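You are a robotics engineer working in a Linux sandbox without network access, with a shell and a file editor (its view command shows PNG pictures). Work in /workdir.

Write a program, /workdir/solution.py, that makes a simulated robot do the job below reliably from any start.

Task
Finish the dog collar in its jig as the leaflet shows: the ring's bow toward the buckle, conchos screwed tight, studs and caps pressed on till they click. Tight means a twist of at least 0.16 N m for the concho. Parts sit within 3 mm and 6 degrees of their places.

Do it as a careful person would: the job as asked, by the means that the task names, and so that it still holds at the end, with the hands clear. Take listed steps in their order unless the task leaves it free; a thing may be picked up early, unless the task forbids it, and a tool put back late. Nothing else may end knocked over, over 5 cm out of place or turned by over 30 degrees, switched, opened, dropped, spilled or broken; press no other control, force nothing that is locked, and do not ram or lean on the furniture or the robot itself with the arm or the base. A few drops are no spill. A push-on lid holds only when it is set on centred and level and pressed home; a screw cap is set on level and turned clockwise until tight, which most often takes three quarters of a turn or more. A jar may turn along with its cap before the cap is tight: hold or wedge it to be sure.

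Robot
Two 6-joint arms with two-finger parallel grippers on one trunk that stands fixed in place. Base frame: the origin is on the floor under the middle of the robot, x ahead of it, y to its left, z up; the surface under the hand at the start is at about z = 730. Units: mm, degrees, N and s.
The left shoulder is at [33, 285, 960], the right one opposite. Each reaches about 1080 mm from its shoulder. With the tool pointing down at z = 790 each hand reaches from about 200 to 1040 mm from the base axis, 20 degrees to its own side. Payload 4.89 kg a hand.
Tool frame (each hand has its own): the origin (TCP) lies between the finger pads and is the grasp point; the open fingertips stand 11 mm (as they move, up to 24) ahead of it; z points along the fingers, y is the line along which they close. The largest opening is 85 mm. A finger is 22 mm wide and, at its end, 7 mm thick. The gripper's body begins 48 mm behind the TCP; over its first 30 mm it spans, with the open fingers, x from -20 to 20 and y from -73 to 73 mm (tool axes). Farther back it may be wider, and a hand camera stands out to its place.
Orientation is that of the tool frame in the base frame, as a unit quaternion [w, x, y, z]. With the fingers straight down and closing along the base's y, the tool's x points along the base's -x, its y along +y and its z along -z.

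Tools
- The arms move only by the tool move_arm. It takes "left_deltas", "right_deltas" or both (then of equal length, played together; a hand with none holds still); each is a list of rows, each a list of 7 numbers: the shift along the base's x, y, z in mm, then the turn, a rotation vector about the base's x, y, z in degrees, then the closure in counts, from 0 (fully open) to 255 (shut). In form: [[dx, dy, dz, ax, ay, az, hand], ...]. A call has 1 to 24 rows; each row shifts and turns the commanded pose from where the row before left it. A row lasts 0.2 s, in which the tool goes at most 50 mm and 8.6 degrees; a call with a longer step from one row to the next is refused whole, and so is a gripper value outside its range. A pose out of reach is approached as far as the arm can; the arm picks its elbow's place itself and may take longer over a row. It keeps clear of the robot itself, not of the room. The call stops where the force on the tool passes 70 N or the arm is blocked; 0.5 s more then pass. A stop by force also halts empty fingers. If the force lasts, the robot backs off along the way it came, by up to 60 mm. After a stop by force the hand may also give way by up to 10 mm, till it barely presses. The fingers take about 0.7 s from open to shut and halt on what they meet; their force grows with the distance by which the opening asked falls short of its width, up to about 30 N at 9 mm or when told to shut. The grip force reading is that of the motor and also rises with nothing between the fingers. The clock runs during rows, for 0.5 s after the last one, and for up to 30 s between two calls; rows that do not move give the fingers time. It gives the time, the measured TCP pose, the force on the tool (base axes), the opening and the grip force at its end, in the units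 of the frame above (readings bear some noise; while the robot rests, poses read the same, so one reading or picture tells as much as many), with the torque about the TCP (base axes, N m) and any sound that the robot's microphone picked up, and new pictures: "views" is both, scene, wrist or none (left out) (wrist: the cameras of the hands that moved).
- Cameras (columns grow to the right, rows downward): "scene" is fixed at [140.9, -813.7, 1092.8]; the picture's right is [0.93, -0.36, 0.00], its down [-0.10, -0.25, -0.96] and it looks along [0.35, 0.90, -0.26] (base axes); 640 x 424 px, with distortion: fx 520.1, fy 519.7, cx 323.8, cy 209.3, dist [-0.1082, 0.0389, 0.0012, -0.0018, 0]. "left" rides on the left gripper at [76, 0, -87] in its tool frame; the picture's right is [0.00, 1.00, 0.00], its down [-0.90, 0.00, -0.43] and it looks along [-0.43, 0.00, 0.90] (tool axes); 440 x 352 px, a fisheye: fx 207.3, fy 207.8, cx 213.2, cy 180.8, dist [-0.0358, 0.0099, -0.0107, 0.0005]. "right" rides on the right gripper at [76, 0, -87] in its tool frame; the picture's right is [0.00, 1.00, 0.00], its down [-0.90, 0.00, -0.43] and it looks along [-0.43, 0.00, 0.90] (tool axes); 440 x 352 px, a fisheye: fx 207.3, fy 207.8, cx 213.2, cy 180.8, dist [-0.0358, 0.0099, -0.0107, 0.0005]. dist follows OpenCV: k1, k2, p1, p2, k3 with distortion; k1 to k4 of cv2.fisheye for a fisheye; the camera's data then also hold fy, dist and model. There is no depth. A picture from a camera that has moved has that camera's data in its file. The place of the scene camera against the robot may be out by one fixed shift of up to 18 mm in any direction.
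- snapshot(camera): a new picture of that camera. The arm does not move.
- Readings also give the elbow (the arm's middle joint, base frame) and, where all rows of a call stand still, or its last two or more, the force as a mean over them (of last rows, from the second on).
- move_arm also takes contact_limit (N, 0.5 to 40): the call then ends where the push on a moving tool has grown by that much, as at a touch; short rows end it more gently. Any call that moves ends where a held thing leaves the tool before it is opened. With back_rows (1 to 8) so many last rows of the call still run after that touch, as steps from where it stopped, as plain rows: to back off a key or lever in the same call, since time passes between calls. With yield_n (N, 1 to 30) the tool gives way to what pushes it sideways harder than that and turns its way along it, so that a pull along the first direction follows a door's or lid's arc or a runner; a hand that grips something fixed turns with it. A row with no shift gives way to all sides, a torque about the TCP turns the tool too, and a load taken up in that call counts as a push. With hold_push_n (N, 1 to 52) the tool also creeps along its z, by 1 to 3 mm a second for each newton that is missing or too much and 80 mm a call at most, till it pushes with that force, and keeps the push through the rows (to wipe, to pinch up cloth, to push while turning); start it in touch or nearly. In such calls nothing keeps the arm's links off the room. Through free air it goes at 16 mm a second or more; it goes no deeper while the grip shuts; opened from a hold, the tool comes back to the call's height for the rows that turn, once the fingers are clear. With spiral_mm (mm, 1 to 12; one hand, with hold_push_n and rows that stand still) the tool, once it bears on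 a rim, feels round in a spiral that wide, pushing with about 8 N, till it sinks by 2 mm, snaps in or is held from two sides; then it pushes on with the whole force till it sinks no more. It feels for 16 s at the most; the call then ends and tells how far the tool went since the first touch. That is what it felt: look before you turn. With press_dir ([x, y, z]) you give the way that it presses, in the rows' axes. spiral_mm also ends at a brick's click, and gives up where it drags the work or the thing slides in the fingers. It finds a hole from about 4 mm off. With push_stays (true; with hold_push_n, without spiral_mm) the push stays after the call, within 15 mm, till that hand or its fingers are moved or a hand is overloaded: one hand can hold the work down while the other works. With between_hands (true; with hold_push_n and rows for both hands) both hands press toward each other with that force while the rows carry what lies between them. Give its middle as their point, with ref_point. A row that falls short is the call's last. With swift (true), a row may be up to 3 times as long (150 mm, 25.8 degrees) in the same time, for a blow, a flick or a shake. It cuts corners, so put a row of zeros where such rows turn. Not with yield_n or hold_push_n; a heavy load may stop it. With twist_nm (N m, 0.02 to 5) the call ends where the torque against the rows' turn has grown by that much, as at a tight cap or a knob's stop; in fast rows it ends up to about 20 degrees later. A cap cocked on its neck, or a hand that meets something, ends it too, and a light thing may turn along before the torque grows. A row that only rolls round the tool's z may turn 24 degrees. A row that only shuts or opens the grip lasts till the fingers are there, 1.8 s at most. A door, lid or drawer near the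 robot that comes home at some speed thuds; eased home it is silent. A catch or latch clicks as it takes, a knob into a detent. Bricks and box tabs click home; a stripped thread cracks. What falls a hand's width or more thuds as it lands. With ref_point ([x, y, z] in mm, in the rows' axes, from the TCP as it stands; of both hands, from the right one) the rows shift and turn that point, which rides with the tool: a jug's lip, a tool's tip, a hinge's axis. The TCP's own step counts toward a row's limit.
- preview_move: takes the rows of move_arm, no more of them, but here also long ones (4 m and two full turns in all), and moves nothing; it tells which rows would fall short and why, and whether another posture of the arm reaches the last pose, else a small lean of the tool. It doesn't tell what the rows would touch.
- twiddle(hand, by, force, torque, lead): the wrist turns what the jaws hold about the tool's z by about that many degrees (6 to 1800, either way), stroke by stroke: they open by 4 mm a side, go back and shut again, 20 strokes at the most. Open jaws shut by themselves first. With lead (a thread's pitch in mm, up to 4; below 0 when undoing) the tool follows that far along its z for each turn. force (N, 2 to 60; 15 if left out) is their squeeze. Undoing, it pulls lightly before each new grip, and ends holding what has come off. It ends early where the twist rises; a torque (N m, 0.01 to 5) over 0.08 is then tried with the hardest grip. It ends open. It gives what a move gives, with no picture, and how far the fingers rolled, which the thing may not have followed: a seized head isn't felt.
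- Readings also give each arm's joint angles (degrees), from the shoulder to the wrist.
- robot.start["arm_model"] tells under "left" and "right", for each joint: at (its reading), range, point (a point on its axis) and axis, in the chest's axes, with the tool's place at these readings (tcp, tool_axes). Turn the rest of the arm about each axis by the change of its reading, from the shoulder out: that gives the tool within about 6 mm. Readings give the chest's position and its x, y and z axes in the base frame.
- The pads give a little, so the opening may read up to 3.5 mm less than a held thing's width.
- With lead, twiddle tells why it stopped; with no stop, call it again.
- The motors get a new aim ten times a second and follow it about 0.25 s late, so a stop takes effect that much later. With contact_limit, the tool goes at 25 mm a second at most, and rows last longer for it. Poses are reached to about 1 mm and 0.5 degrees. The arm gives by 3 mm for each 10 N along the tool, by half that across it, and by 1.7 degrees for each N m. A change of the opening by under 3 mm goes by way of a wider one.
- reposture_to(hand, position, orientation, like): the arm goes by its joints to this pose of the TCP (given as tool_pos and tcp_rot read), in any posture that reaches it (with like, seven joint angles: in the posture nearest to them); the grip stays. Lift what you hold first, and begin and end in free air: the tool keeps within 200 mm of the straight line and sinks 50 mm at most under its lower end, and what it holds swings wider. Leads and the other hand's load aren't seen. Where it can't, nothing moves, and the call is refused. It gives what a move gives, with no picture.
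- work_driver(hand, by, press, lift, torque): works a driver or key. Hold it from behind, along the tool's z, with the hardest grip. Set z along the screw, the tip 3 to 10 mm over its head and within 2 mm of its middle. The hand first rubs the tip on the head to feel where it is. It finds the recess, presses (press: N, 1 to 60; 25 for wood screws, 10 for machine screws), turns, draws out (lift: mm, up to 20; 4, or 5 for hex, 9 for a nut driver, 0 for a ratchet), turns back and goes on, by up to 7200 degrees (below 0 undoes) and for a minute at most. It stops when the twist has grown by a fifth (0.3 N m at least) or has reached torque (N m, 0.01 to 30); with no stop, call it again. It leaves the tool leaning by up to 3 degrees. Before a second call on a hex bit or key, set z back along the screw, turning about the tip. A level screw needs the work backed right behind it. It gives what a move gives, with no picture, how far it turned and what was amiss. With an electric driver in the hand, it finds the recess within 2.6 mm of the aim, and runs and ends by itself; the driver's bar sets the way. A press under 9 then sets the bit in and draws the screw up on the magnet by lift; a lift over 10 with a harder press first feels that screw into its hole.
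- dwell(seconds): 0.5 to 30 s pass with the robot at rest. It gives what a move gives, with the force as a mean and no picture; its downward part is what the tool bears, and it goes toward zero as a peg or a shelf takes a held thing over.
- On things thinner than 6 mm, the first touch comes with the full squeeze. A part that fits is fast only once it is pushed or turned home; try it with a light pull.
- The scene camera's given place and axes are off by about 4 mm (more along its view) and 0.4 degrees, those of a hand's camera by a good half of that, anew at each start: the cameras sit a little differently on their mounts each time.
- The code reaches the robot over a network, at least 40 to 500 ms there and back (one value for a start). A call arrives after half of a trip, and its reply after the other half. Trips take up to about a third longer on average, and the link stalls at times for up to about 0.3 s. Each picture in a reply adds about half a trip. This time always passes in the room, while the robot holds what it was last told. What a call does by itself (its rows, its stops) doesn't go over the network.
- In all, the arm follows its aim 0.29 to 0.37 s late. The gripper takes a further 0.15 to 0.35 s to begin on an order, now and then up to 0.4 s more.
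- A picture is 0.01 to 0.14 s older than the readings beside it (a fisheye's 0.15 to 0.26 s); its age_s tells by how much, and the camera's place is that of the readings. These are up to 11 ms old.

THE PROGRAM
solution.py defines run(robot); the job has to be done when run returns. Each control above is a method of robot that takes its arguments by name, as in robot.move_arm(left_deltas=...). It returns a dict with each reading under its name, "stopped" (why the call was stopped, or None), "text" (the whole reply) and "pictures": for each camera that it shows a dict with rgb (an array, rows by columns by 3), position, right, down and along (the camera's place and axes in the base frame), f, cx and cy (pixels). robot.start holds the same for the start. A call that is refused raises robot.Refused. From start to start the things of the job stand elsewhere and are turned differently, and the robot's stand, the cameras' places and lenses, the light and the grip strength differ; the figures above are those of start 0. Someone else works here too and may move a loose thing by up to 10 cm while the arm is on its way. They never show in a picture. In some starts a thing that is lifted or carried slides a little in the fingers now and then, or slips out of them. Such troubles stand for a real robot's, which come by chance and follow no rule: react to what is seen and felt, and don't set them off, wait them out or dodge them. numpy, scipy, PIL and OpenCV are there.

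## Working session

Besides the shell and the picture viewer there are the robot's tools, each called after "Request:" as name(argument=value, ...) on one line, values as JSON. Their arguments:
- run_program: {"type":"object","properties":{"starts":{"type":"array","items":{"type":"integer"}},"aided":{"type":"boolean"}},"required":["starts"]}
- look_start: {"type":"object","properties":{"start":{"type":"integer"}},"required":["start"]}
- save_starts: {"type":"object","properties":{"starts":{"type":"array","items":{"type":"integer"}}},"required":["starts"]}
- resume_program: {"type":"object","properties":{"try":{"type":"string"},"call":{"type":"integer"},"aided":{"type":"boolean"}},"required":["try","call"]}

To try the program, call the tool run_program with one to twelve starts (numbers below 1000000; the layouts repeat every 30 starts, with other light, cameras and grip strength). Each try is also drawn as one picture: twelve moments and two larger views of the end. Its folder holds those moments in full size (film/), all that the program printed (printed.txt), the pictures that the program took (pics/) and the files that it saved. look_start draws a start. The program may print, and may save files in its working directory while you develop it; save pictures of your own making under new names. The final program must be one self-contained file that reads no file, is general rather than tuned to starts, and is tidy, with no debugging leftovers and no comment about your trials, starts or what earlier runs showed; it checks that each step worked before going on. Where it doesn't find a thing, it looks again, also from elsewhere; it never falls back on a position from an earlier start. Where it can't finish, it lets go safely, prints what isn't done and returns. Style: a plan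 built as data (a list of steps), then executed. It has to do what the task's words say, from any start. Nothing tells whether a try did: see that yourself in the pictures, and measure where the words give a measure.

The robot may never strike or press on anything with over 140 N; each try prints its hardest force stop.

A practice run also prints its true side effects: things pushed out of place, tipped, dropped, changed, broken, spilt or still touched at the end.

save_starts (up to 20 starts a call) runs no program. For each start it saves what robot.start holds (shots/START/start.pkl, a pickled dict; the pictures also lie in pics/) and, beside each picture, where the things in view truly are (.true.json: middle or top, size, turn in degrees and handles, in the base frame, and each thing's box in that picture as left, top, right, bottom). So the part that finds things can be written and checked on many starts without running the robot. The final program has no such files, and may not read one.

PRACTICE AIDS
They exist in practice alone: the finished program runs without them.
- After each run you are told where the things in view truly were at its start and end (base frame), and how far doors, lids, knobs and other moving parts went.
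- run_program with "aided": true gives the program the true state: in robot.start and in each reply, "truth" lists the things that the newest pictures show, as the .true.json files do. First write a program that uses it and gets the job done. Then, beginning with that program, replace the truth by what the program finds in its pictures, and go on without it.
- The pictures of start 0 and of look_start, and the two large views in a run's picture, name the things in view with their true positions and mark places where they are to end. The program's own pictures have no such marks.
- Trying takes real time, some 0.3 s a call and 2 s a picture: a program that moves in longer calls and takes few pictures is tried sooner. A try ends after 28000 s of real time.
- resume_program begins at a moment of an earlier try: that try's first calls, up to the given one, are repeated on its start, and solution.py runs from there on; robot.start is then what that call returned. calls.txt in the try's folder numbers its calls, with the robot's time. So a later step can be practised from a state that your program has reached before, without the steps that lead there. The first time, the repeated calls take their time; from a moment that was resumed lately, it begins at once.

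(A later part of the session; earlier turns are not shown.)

View /workdir/runs/040_start852/film.png

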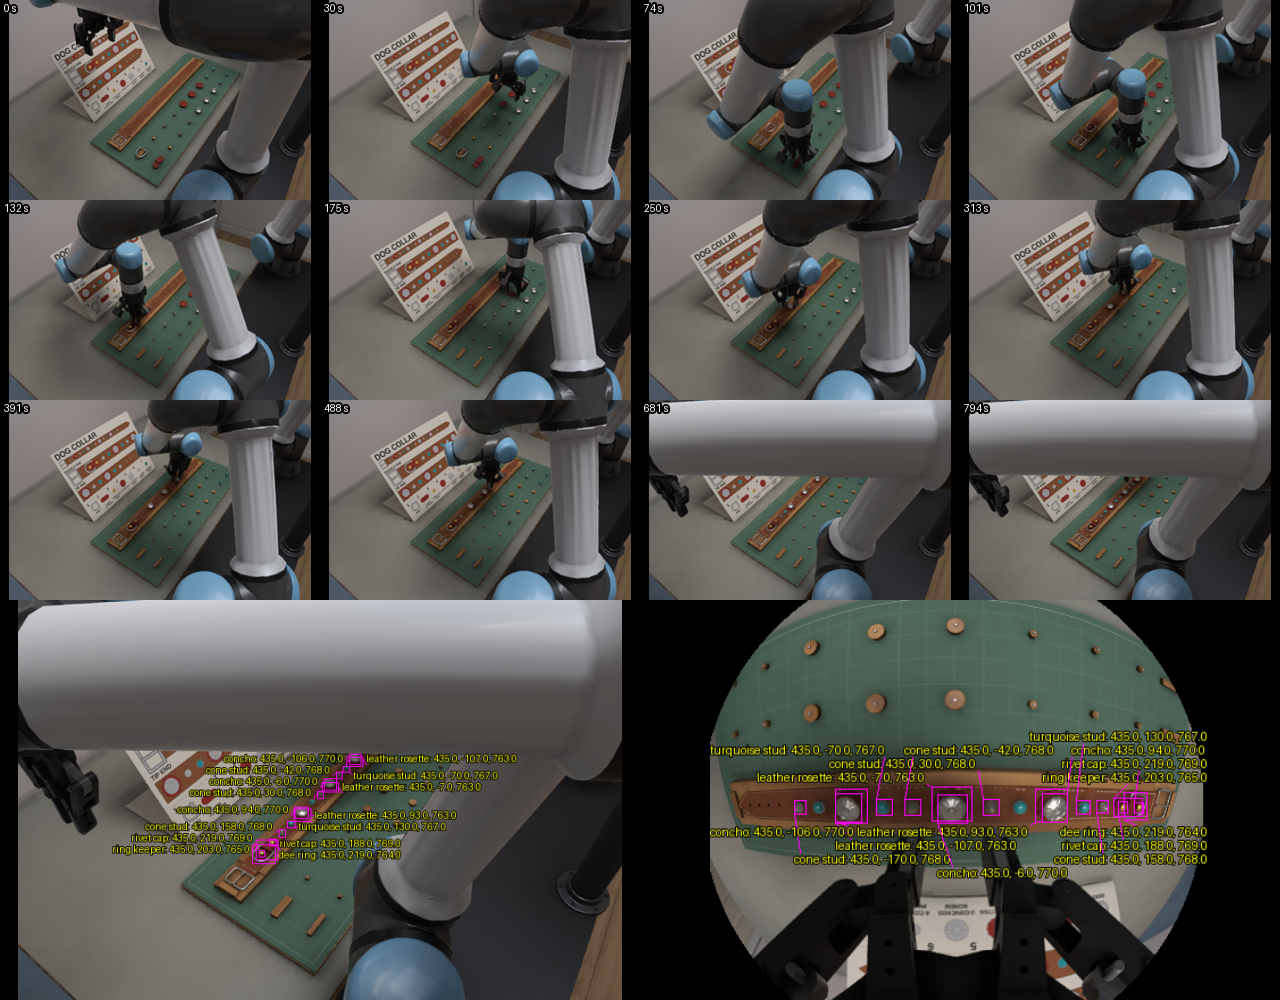

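```bash
cd /workdir && ls runs/040_start852/film && cat runs/040_start852/printed.txt && for d in runs/040_*; do md5sum $d/solution.py; done; ls runs/040_start852/pics | tail -8; tail -8 runs/040_start852/calls.txt
```

```text
00_0s.png
01_30s.png
02_74s.png
03_101s.png
04_132s.png
05_175s.png
06_250s.png
07_313s.png
08_391s.png
09_488s.png
10_681s.png
11_794s.png
cone at -36 mm: the cone slipped out of the fingers
cone at -164 mm: the fingers met something on the way down to the stray cone
stone at +64 mm: the stone slipped out of the fingers
The collar is finished.
63c33687e872c075ffeff0303ac7a3eb  runs/040_start731/solution.py
63c33687e872c075ffeff0303ac7a3eb  runs/040_start748/solution.py
63c33687e872c075ffeff0303ac7a3eb  runs/040_start755/solution.py
63c33687e872c075ffeff0303ac7a3eb  runs/040_start769/solution.py
63c33687e872c075ffeff0303ac7a3eb  runs/040_start784/solution.py
63c33687e872c075ffeff0303ac7a3eb  runs/040_start797/solution.py
63c33687e872c075ffeff0303ac7a3eb  runs/040_start812/solution.py
63c33687e872c075ffeff0303ac7a3eb  runs/040_start826/solution.py
63c33687e872c075ffeff0303ac7a3eb  runs/040_start839/solution.py
63c33687e872c075ffeff0303ac7a3eb  runs/040_start852/solution.py
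280_right.json
280_right.png
286_right.json
286_right.png
288_right.json
288_right.png
296_right.json
296_right.png
243 766.4 s move_arm
244 771.1 s move_arm
245 773.6 s move_arm
246 778.5 s move_arm
247 783.1 s reposture_to
248 788.6 s move_arm
249 790.3 s move_arm
250 793.6 s move_arm
```

```bash
cd /workdir && python3 -c "
from PIL import Image, ImageDraw
import glob
fs=sorted(glob.glob('runs/040_start*/film.png'))
for part in (0,1):
    sub=fs[part*5:part*5+5]
    M=Image.new('RGB',(1300,5*380))
    for i,f in enumerate(sub):
        im=Image.open(f).convert('RGB').crop((700,730,1210,880)).resize((1292,380),Image.LANCZOS)
        ImageDraw.Draw(im).text((4,4),f.split('/')[1],fill=(255,255,255))
        M.paste(im,(0,i*380))
    M.save(f'dev/end040_{part}.png')
"
for d in runs/040_*; do echo $d; cat $d/printed.txt; done
```

```text
runs/040_start731
The collar is finished.
runs/040_start748
The collar is finished.
runs/040_start755
The collar is finished.
runs/040_start769
The collar is finished.
runs/040_start784
The collar is finished.
runs/040_start797
The collar is finished.
runs/040_start812
The collar is finished.
runs/040_start826
The collar is finished.
runs/040_start839
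The collar is finished.
runs/040_start852
cone at -36 mm: the cone slipped out of the fingers
cone at -164 mm: the fingers met something on the way down to the stray cone
stone at +64 mm: the stone slipped out of the fingers
The collar is finished.
```

View /workdir/dev/end040_0.png

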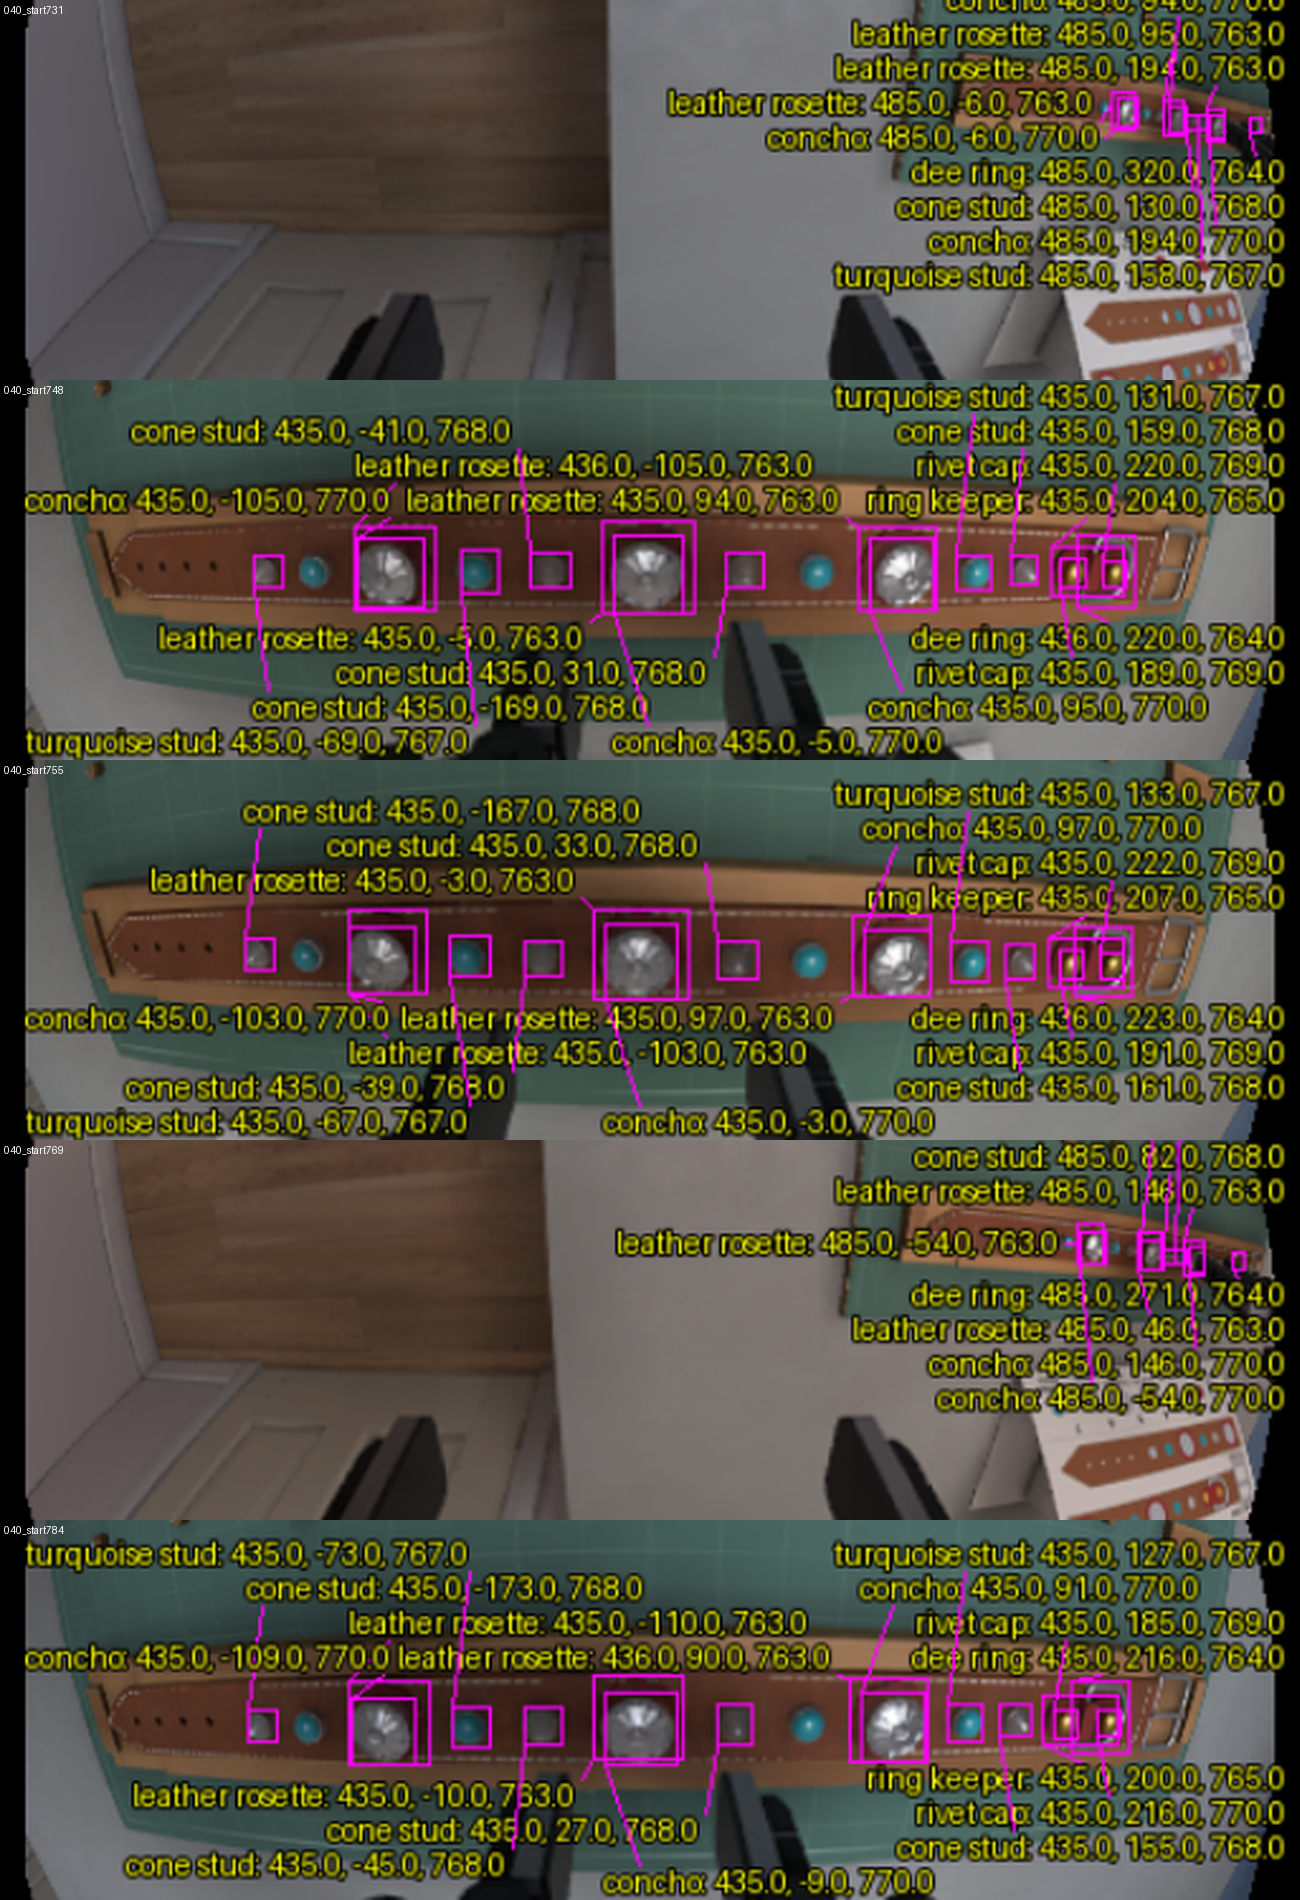

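View /workdir/dev/end040_1.png

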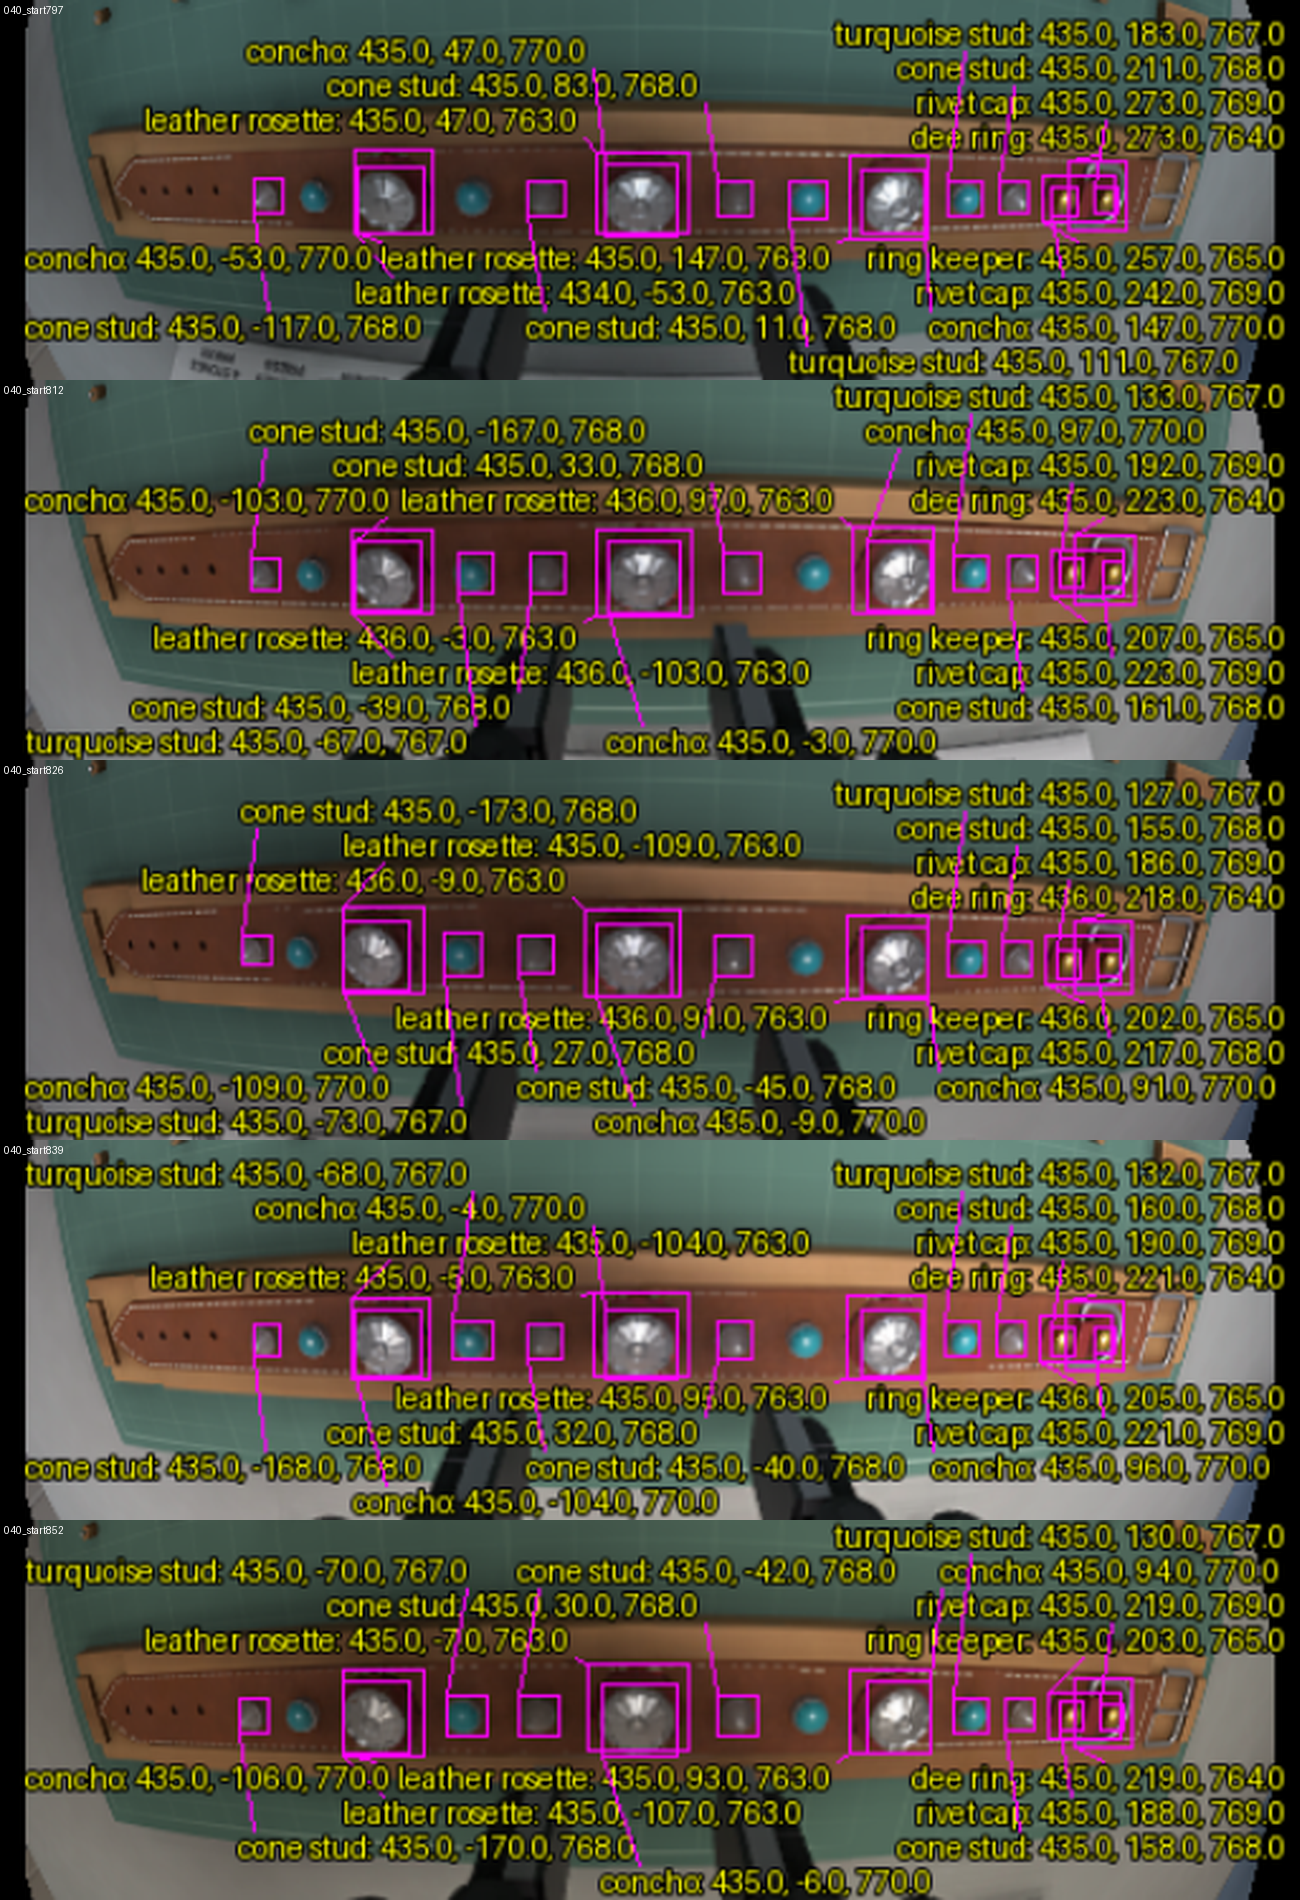

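```bash
cd /workdir && for s in 731 769; do ls runs/040_start$s/pics/*.png | tail -5; done; python3 -c "
from PIL import Image, ImageDraw
import glob
M=Image.new('RGB',(3*660,2*528))
for r,s in enumerate((731,769)):
    fs=sorted(glob.glob(f'runs/040_start{s}/pics/*.png'))[-3:]
    for c,f in enumerate(fs):
        im=Image.open(f).convert('RGB').resize((660,528),Image.LANCZOS)
        ImageDraw.Draw(im).text((4,4),f[5:],fill=(255,255,255))
        M.paste(im,(c*660,r*528))
M.save('dev/end040_left.png')
"; sed -n 1,110p solution.py
```

```text
runs/040_start731/pics/241_left.png
runs/040_start731/pics/243_left.png
runs/040_start731/pics/253_left.png
runs/040_start731/pics/254_left.png
runs/040_start731/pics/264_left.png
runs/040_start769/pics/254_left.png
runs/040_start769/pics/263_left.png
runs/040_start769/pics/264_left.png
runs/040_start769/pics/276_left.png
runs/040_start769/pics/284_left.png
"""Finish the dog collar in its jig.

PLAN lists the leaflet's steps. Each part and each post is found with a hand's camera from right above, the
part is lowered over its post by feel, and the step is checked by sight, by the click or by the twist.
"""
from contextlib import suppress
from dataclasses import dataclass, replace

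import cv2
import numpy as np
from scipy.ndimage import gaussian_filter1d, map_coordinates, maximum_filter1d, minimum_filter1d
from scipy.optimize import least_squares, linear_sum_assignment
from scipy.spatial.transform import Rotation

MAT_TOP = 745.0
MAT_SIZE = np.array([700.0, 300.0])

# ---------------------------------------------------------------- geometry

DOWN = np.diag([-1.0, 1.0, -1.0])


def unit(angle):
    return np.array([np.cos(np.radians(angle)), np.sin(np.radians(angle))])


def wrap(angle, period=360.0):
    return (angle + period / 2) % period - period / 2


def blur(image, sigma):
    return cv2.GaussianBlur(image, (0, 0), sigma)


def span(low, high, step):
    return np.arange(low, high + step / 2, step)


def tool_axes(yaw, lean=(0, 0)):
    """Fingers down and turned by yaw about the vertical; the hand leans sideways, and away from its camera."""
    return Rotation.from_euler('xyz', [*lean, yaw], degrees=True).as_matrix() @ DOWN


@dataclass
class Pose:
    """A level frame: its origin and the heading of its first axis."""
    x: float
    y: float
    z: float
    heading: float = 0.0

    @property
    def xy(self):
        return np.array([self.x, self.y])

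    def at(self, along=0.0, across=0.0, up=0.0):
        along, across, up = np.broadcast_arrays(along, across, up)
        c, s = unit(self.heading)
        return np.stack([self.x + c * along - s * across, self.y + s * along + c * across, self.z + up], -1)

    def local(self, points):
        c, s = unit(self.heading)
        dx, dy = points[..., 0] - self.x, points[..., 1] - self.y
        return c * dx + s * dy, c * dy - s * dx

    def moved(self, along=0.0, across=0.0, up=0.0, turn=0.0):
        return Pose(*self.at(along, across, up), self.heading + turn)


class View:
    """A picture of a hand's fisheye camera; mount is the camera's error (shift, turn) in its own axes.

    Colours are log ratios to green, counted from the mat's colour, so that light and cast drop out.
    """

    def __init__(self, picture, mount=np.zeros(6)):
        self.picture = picture
        log = np.log(np.asarray(picture['rgb'], np.float32) + 6)
        self.light = log[..., 1]
        red, blue = log[..., 0] - self.light, log[..., 2] - self.light
        self.lit = (blur(log.max(-1), 1) > np.log(36)).astype(np.float32)
        green = (blur(red + blue, 1.5) < -0.2) & (blur(red, 1.5) < -0.1) & (self.light > np.log(45))
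        tint = [np.median(c[green]) for c in (red, blue)] if green.sum() > 500 else [-0.27, -0.1]
        self.red, self.blue = red - np.float32(tint[0]), blue - np.float32(tint[1])
        self.mat = (np.hypot(blur(self.red, 1), blur(self.blue, 1)) < 0.1) * self.lit
        u, _, vt = np.linalg.svd(np.column_stack([picture['right'], picture['down'], picture['along']]))
        self.given_axes = u @ vt
        self.focal = np.array([picture['f'], picture['fy']])
        self.centre = np.array([picture['cx'], picture['cy']])
        rows, columns = np.indices(self.light.shape)
        below_tips = rows - picture['cy'] - 12
        self.fingers = (below_tips > 0) & (np.abs(columns - picture['cx']) < 55 + 1.3 * below_tips)
        self.set_mount(mount)

    def set_mount(self, mount):
        self.position = np.asarray(self.picture['position']) + self.given_axes @ mount[:3]
        self.axes = self.given_axes @ Rotation.from_rotvec(mount[3:6], degrees=True).as_matrix()

    def _bend(self, angle):
        k, a2 = self.picture['dist'], angle * angle
        return 1 + a2 * (k[0] + a2 * (k[1] + a2 * (k[2] + a2 * k[3])))

    def project(self, points):
        p = (np.asarray(points) - self.position) @ self.axes
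        radius = np.hypot(p[..., 0], p[..., 1]) + 1e-9
        angle = np.minimum(np.arctan2(radius, p[..., 2]), 1.4)
        return self.centre + self.focal * p[..., :2] * (angle * self._bend(angle) / radius)[..., None]

    def on_level(self, pixels, z):
        d = (np.asarray(pixels) - self.centre) / self.focal
```

View /workdir/dev/end040_left.png

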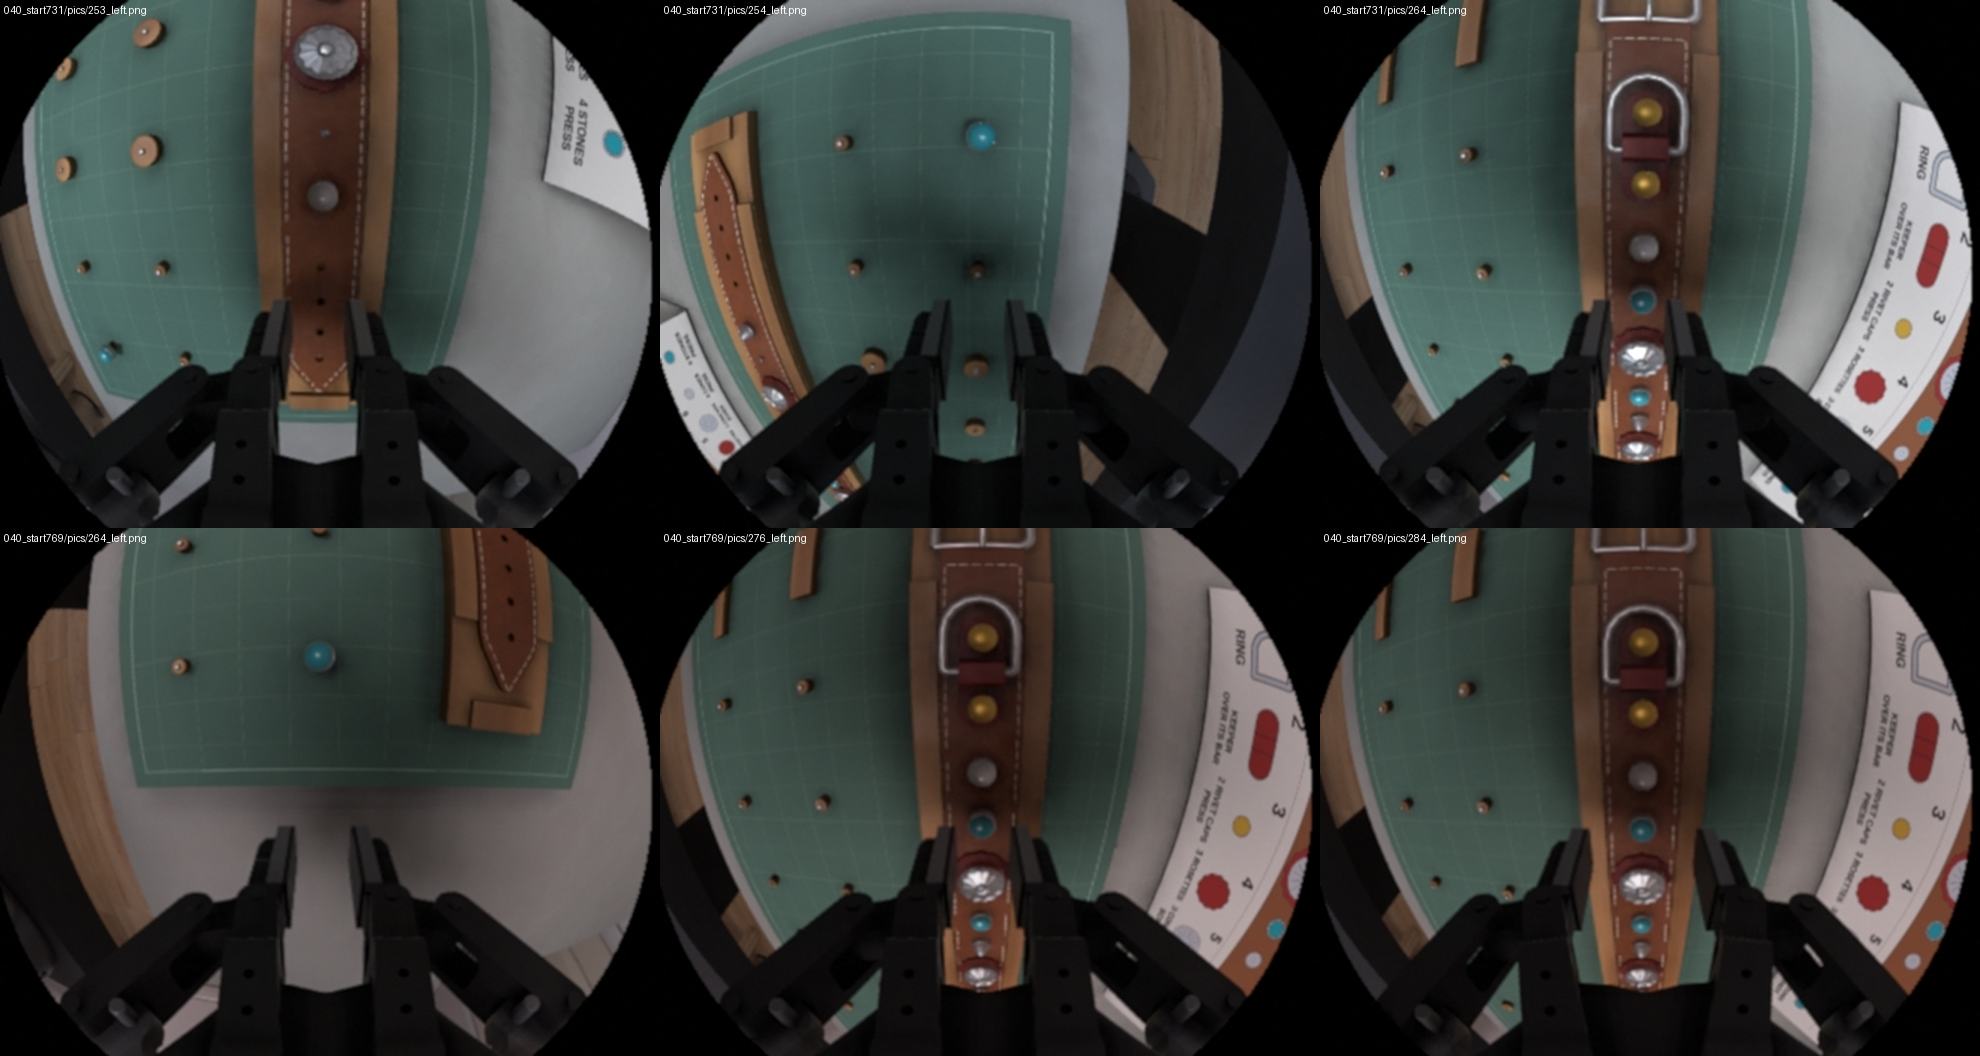

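```bash
cd /workdir && python3 -c "
from PIL import Image, ImageDraw
import glob
M=Image.new('RGB',(1800,1200))
for r,s in enumerate((731,769)):
    f=Image.open(f'runs/040_start{s}/film.png').convert('RGB')
    M.paste(f.crop((1070,735,1210,828)).resize((900,600),Image.LANCZOS),(0,r*600))
    g=Image.open(sorted(glob.glob(f'runs/040_start{s}/film/*.png'))[-1]).convert('RGB')
    print(g.size)
    M.paste(g.resize((900,600),Image.LANCZOS),(900,r*600))
M.save('dev/end040_zoom.png')
"; grep -n "^PLAN" -A22 solution.py; grep -n "def run" -A45 solution.py | tail -60
```

```text
(640, 400)
(640, 400)
3:PLAN lists the leaflet's steps. Each part and each post is found with a hand's camera from right above, the
4-part is lowered over its post by feel, and the step is checked by sight, by the click or by the twist.
5-"""
6-from contextlib import suppress
7-from dataclasses import dataclass, replace
8-
9-import cv2
10-import numpy as np
11-from scipy.ndimage import gaussian_filter1d, map_coordinates, maximum_filter1d, minimum_filter1d
12-from scipy.optimize import least_squares, linear_sum_assignment
13-from scipy.spatial.transform import Rotation
14-
15-MAT_TOP = 745.0
16-MAT_SIZE = np.array([700.0, 300.0])
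17-
18-# ---------------------------------------------------------------- geometry
19-
20-DOWN = np.diag([-1.0, 1.0, -1.0])
21-
22-
23-def unit(angle):
24-    return np.array([np.cos(np.radians(angle)), np.sin(np.radians(angle))])
25-
--
711:PLAN = [
712-    Step(RING, 210, RIVETS, 0.0, 'true_ring', tips=-2.0, shift=10),
713-    Step(KEEPER, 210, RIVETS, 0.0, 'check_laid', tips=3.5),
714-    Step(CAP, 225.5, (225.5,), 2.6, 'press_home', tips=1.3, shift=3.5),
715-    Step(CAP, 194.5, (194.5,), 2.6, 'press_home', tips=1.3, shift=-3.5),
716-    *[Step(ROSETTE, place, (place,), 0.0, 'check_laid', tips=-2.0) for place in (100, 0, -100)],
717-    *[Step(CONCHO, place, (place,), 3.0, 'screw_tight', tips=1.0) for place in (100, 0, -100)],
718-    *[Step(CONE, place, (place,), 0.0, 'press_home', tips=1.4) for place in (164, 36, -36, -164)],
719-    *[Step(STONE, place, (place,), 0.0, 'press_home', tips=1.4) for place in (136, 64, -64, -136)],
720-]
721-
722-# ---------------------------------------------------------------- doing it
723-
724-ATTEMPTS = 7
725-HANDLINGS = 9
726-CARRY = 35.0                    # a carried part's underside over the mat
727-SEATED, TIGHT, FIRM = 0.15, 0.19, 0.30   # N m; the task asks for 0.16
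728-SURVEY_STANDS = ([(15, 150), (15, -150)], [(70, 170), (70, 0), (70, -170)])
729-
730-
731-@dataclass
732-class Hold:
733-    kind: Kind
1353:def run(robot):
1354-    job = Job(robot)
1355-    try:
1356-        job.set_up()
1357-        for step in PLAN:
1358-            job.do(step)
1359-        job.true_ring(PLAN[0])
1360-        print('The collar is finished.')
1361-    except (Trouble, robot.Refused) as trouble:
1362-        print(f'Stopped: {trouble}. Not done:', ', '.join(str(step) for step in PLAN if step not in job.done) or 'the last check')
1363-    if job.mat:
1364-        with suppress(Trouble, robot.Refused):
1365-            job.clear_hand()
1366-            job.hand.to(job.strap.xy - [20, 0], job.mat.z + 130, job.hand.within_range(0)).go()
```

View /workdir/dev/end040_zoom.png

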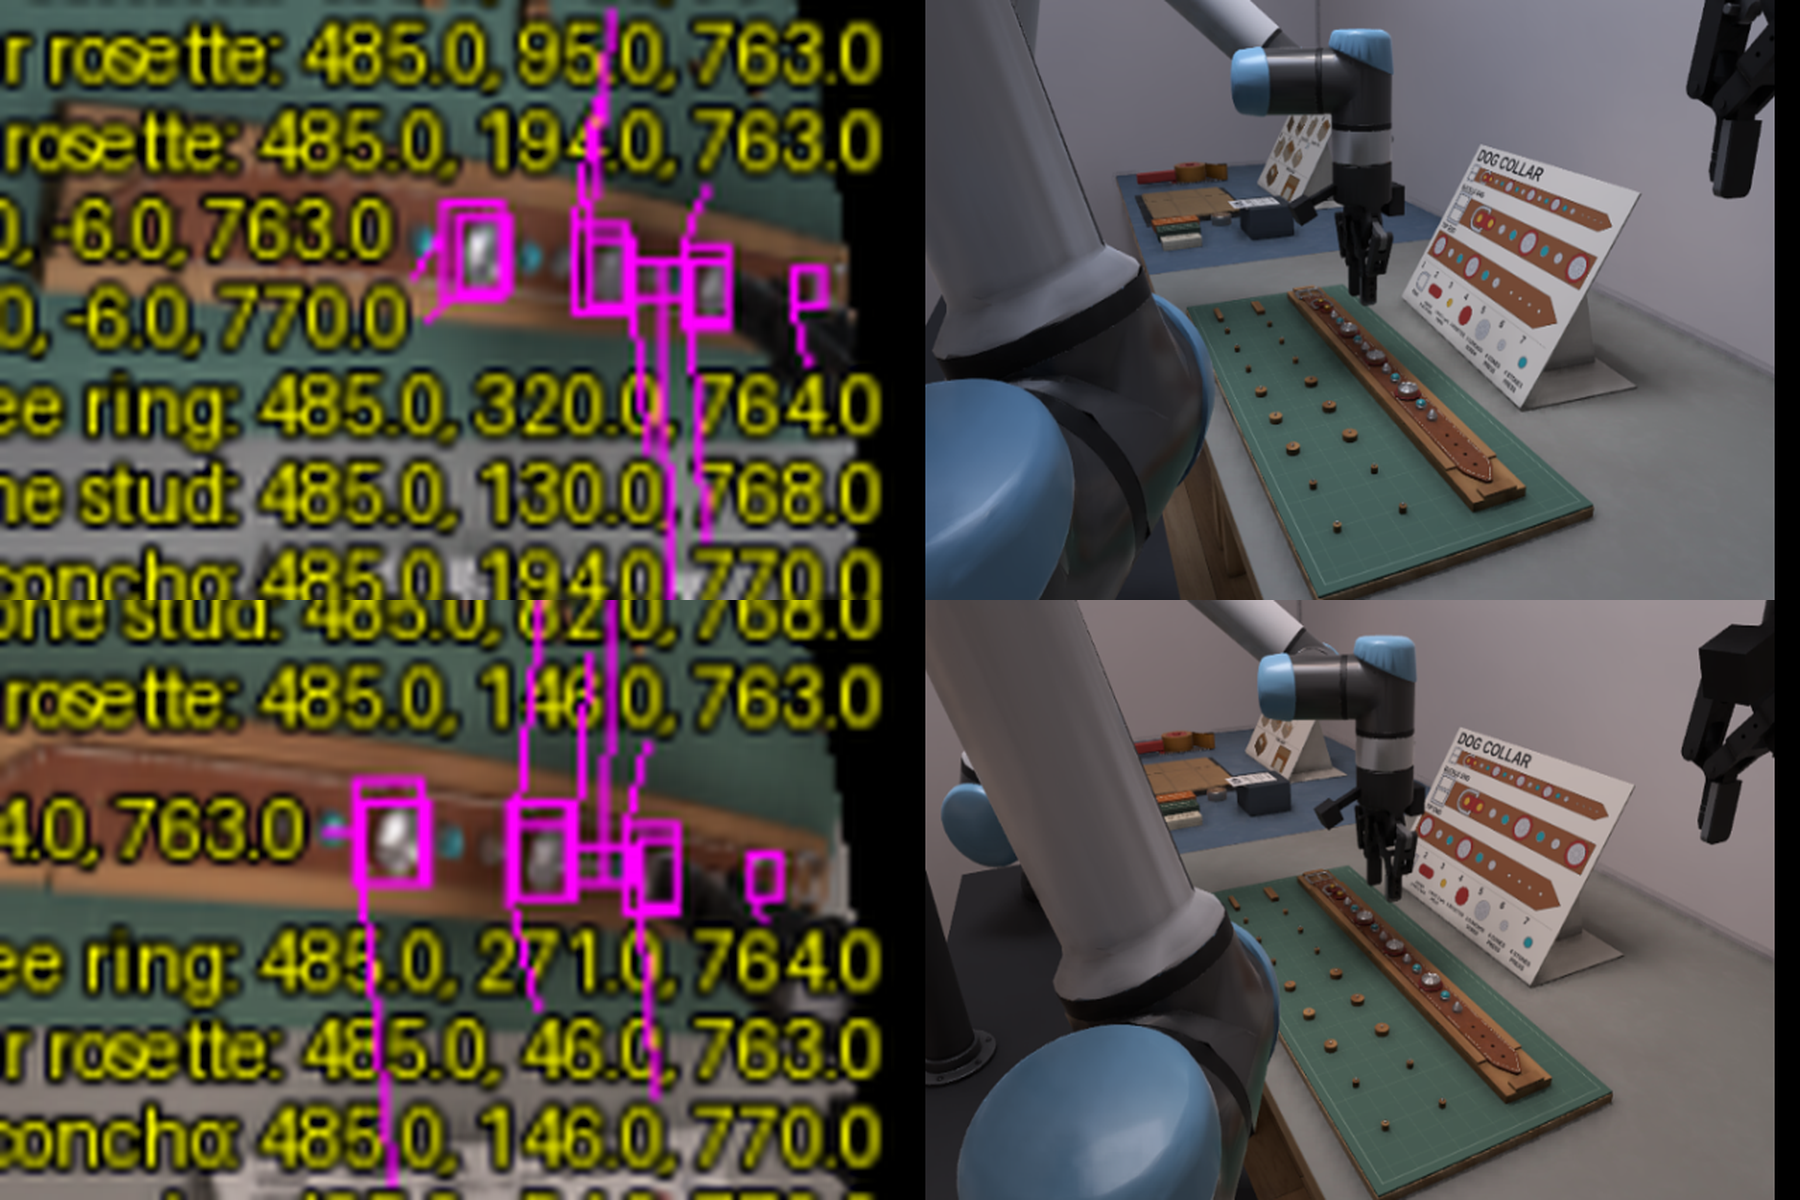

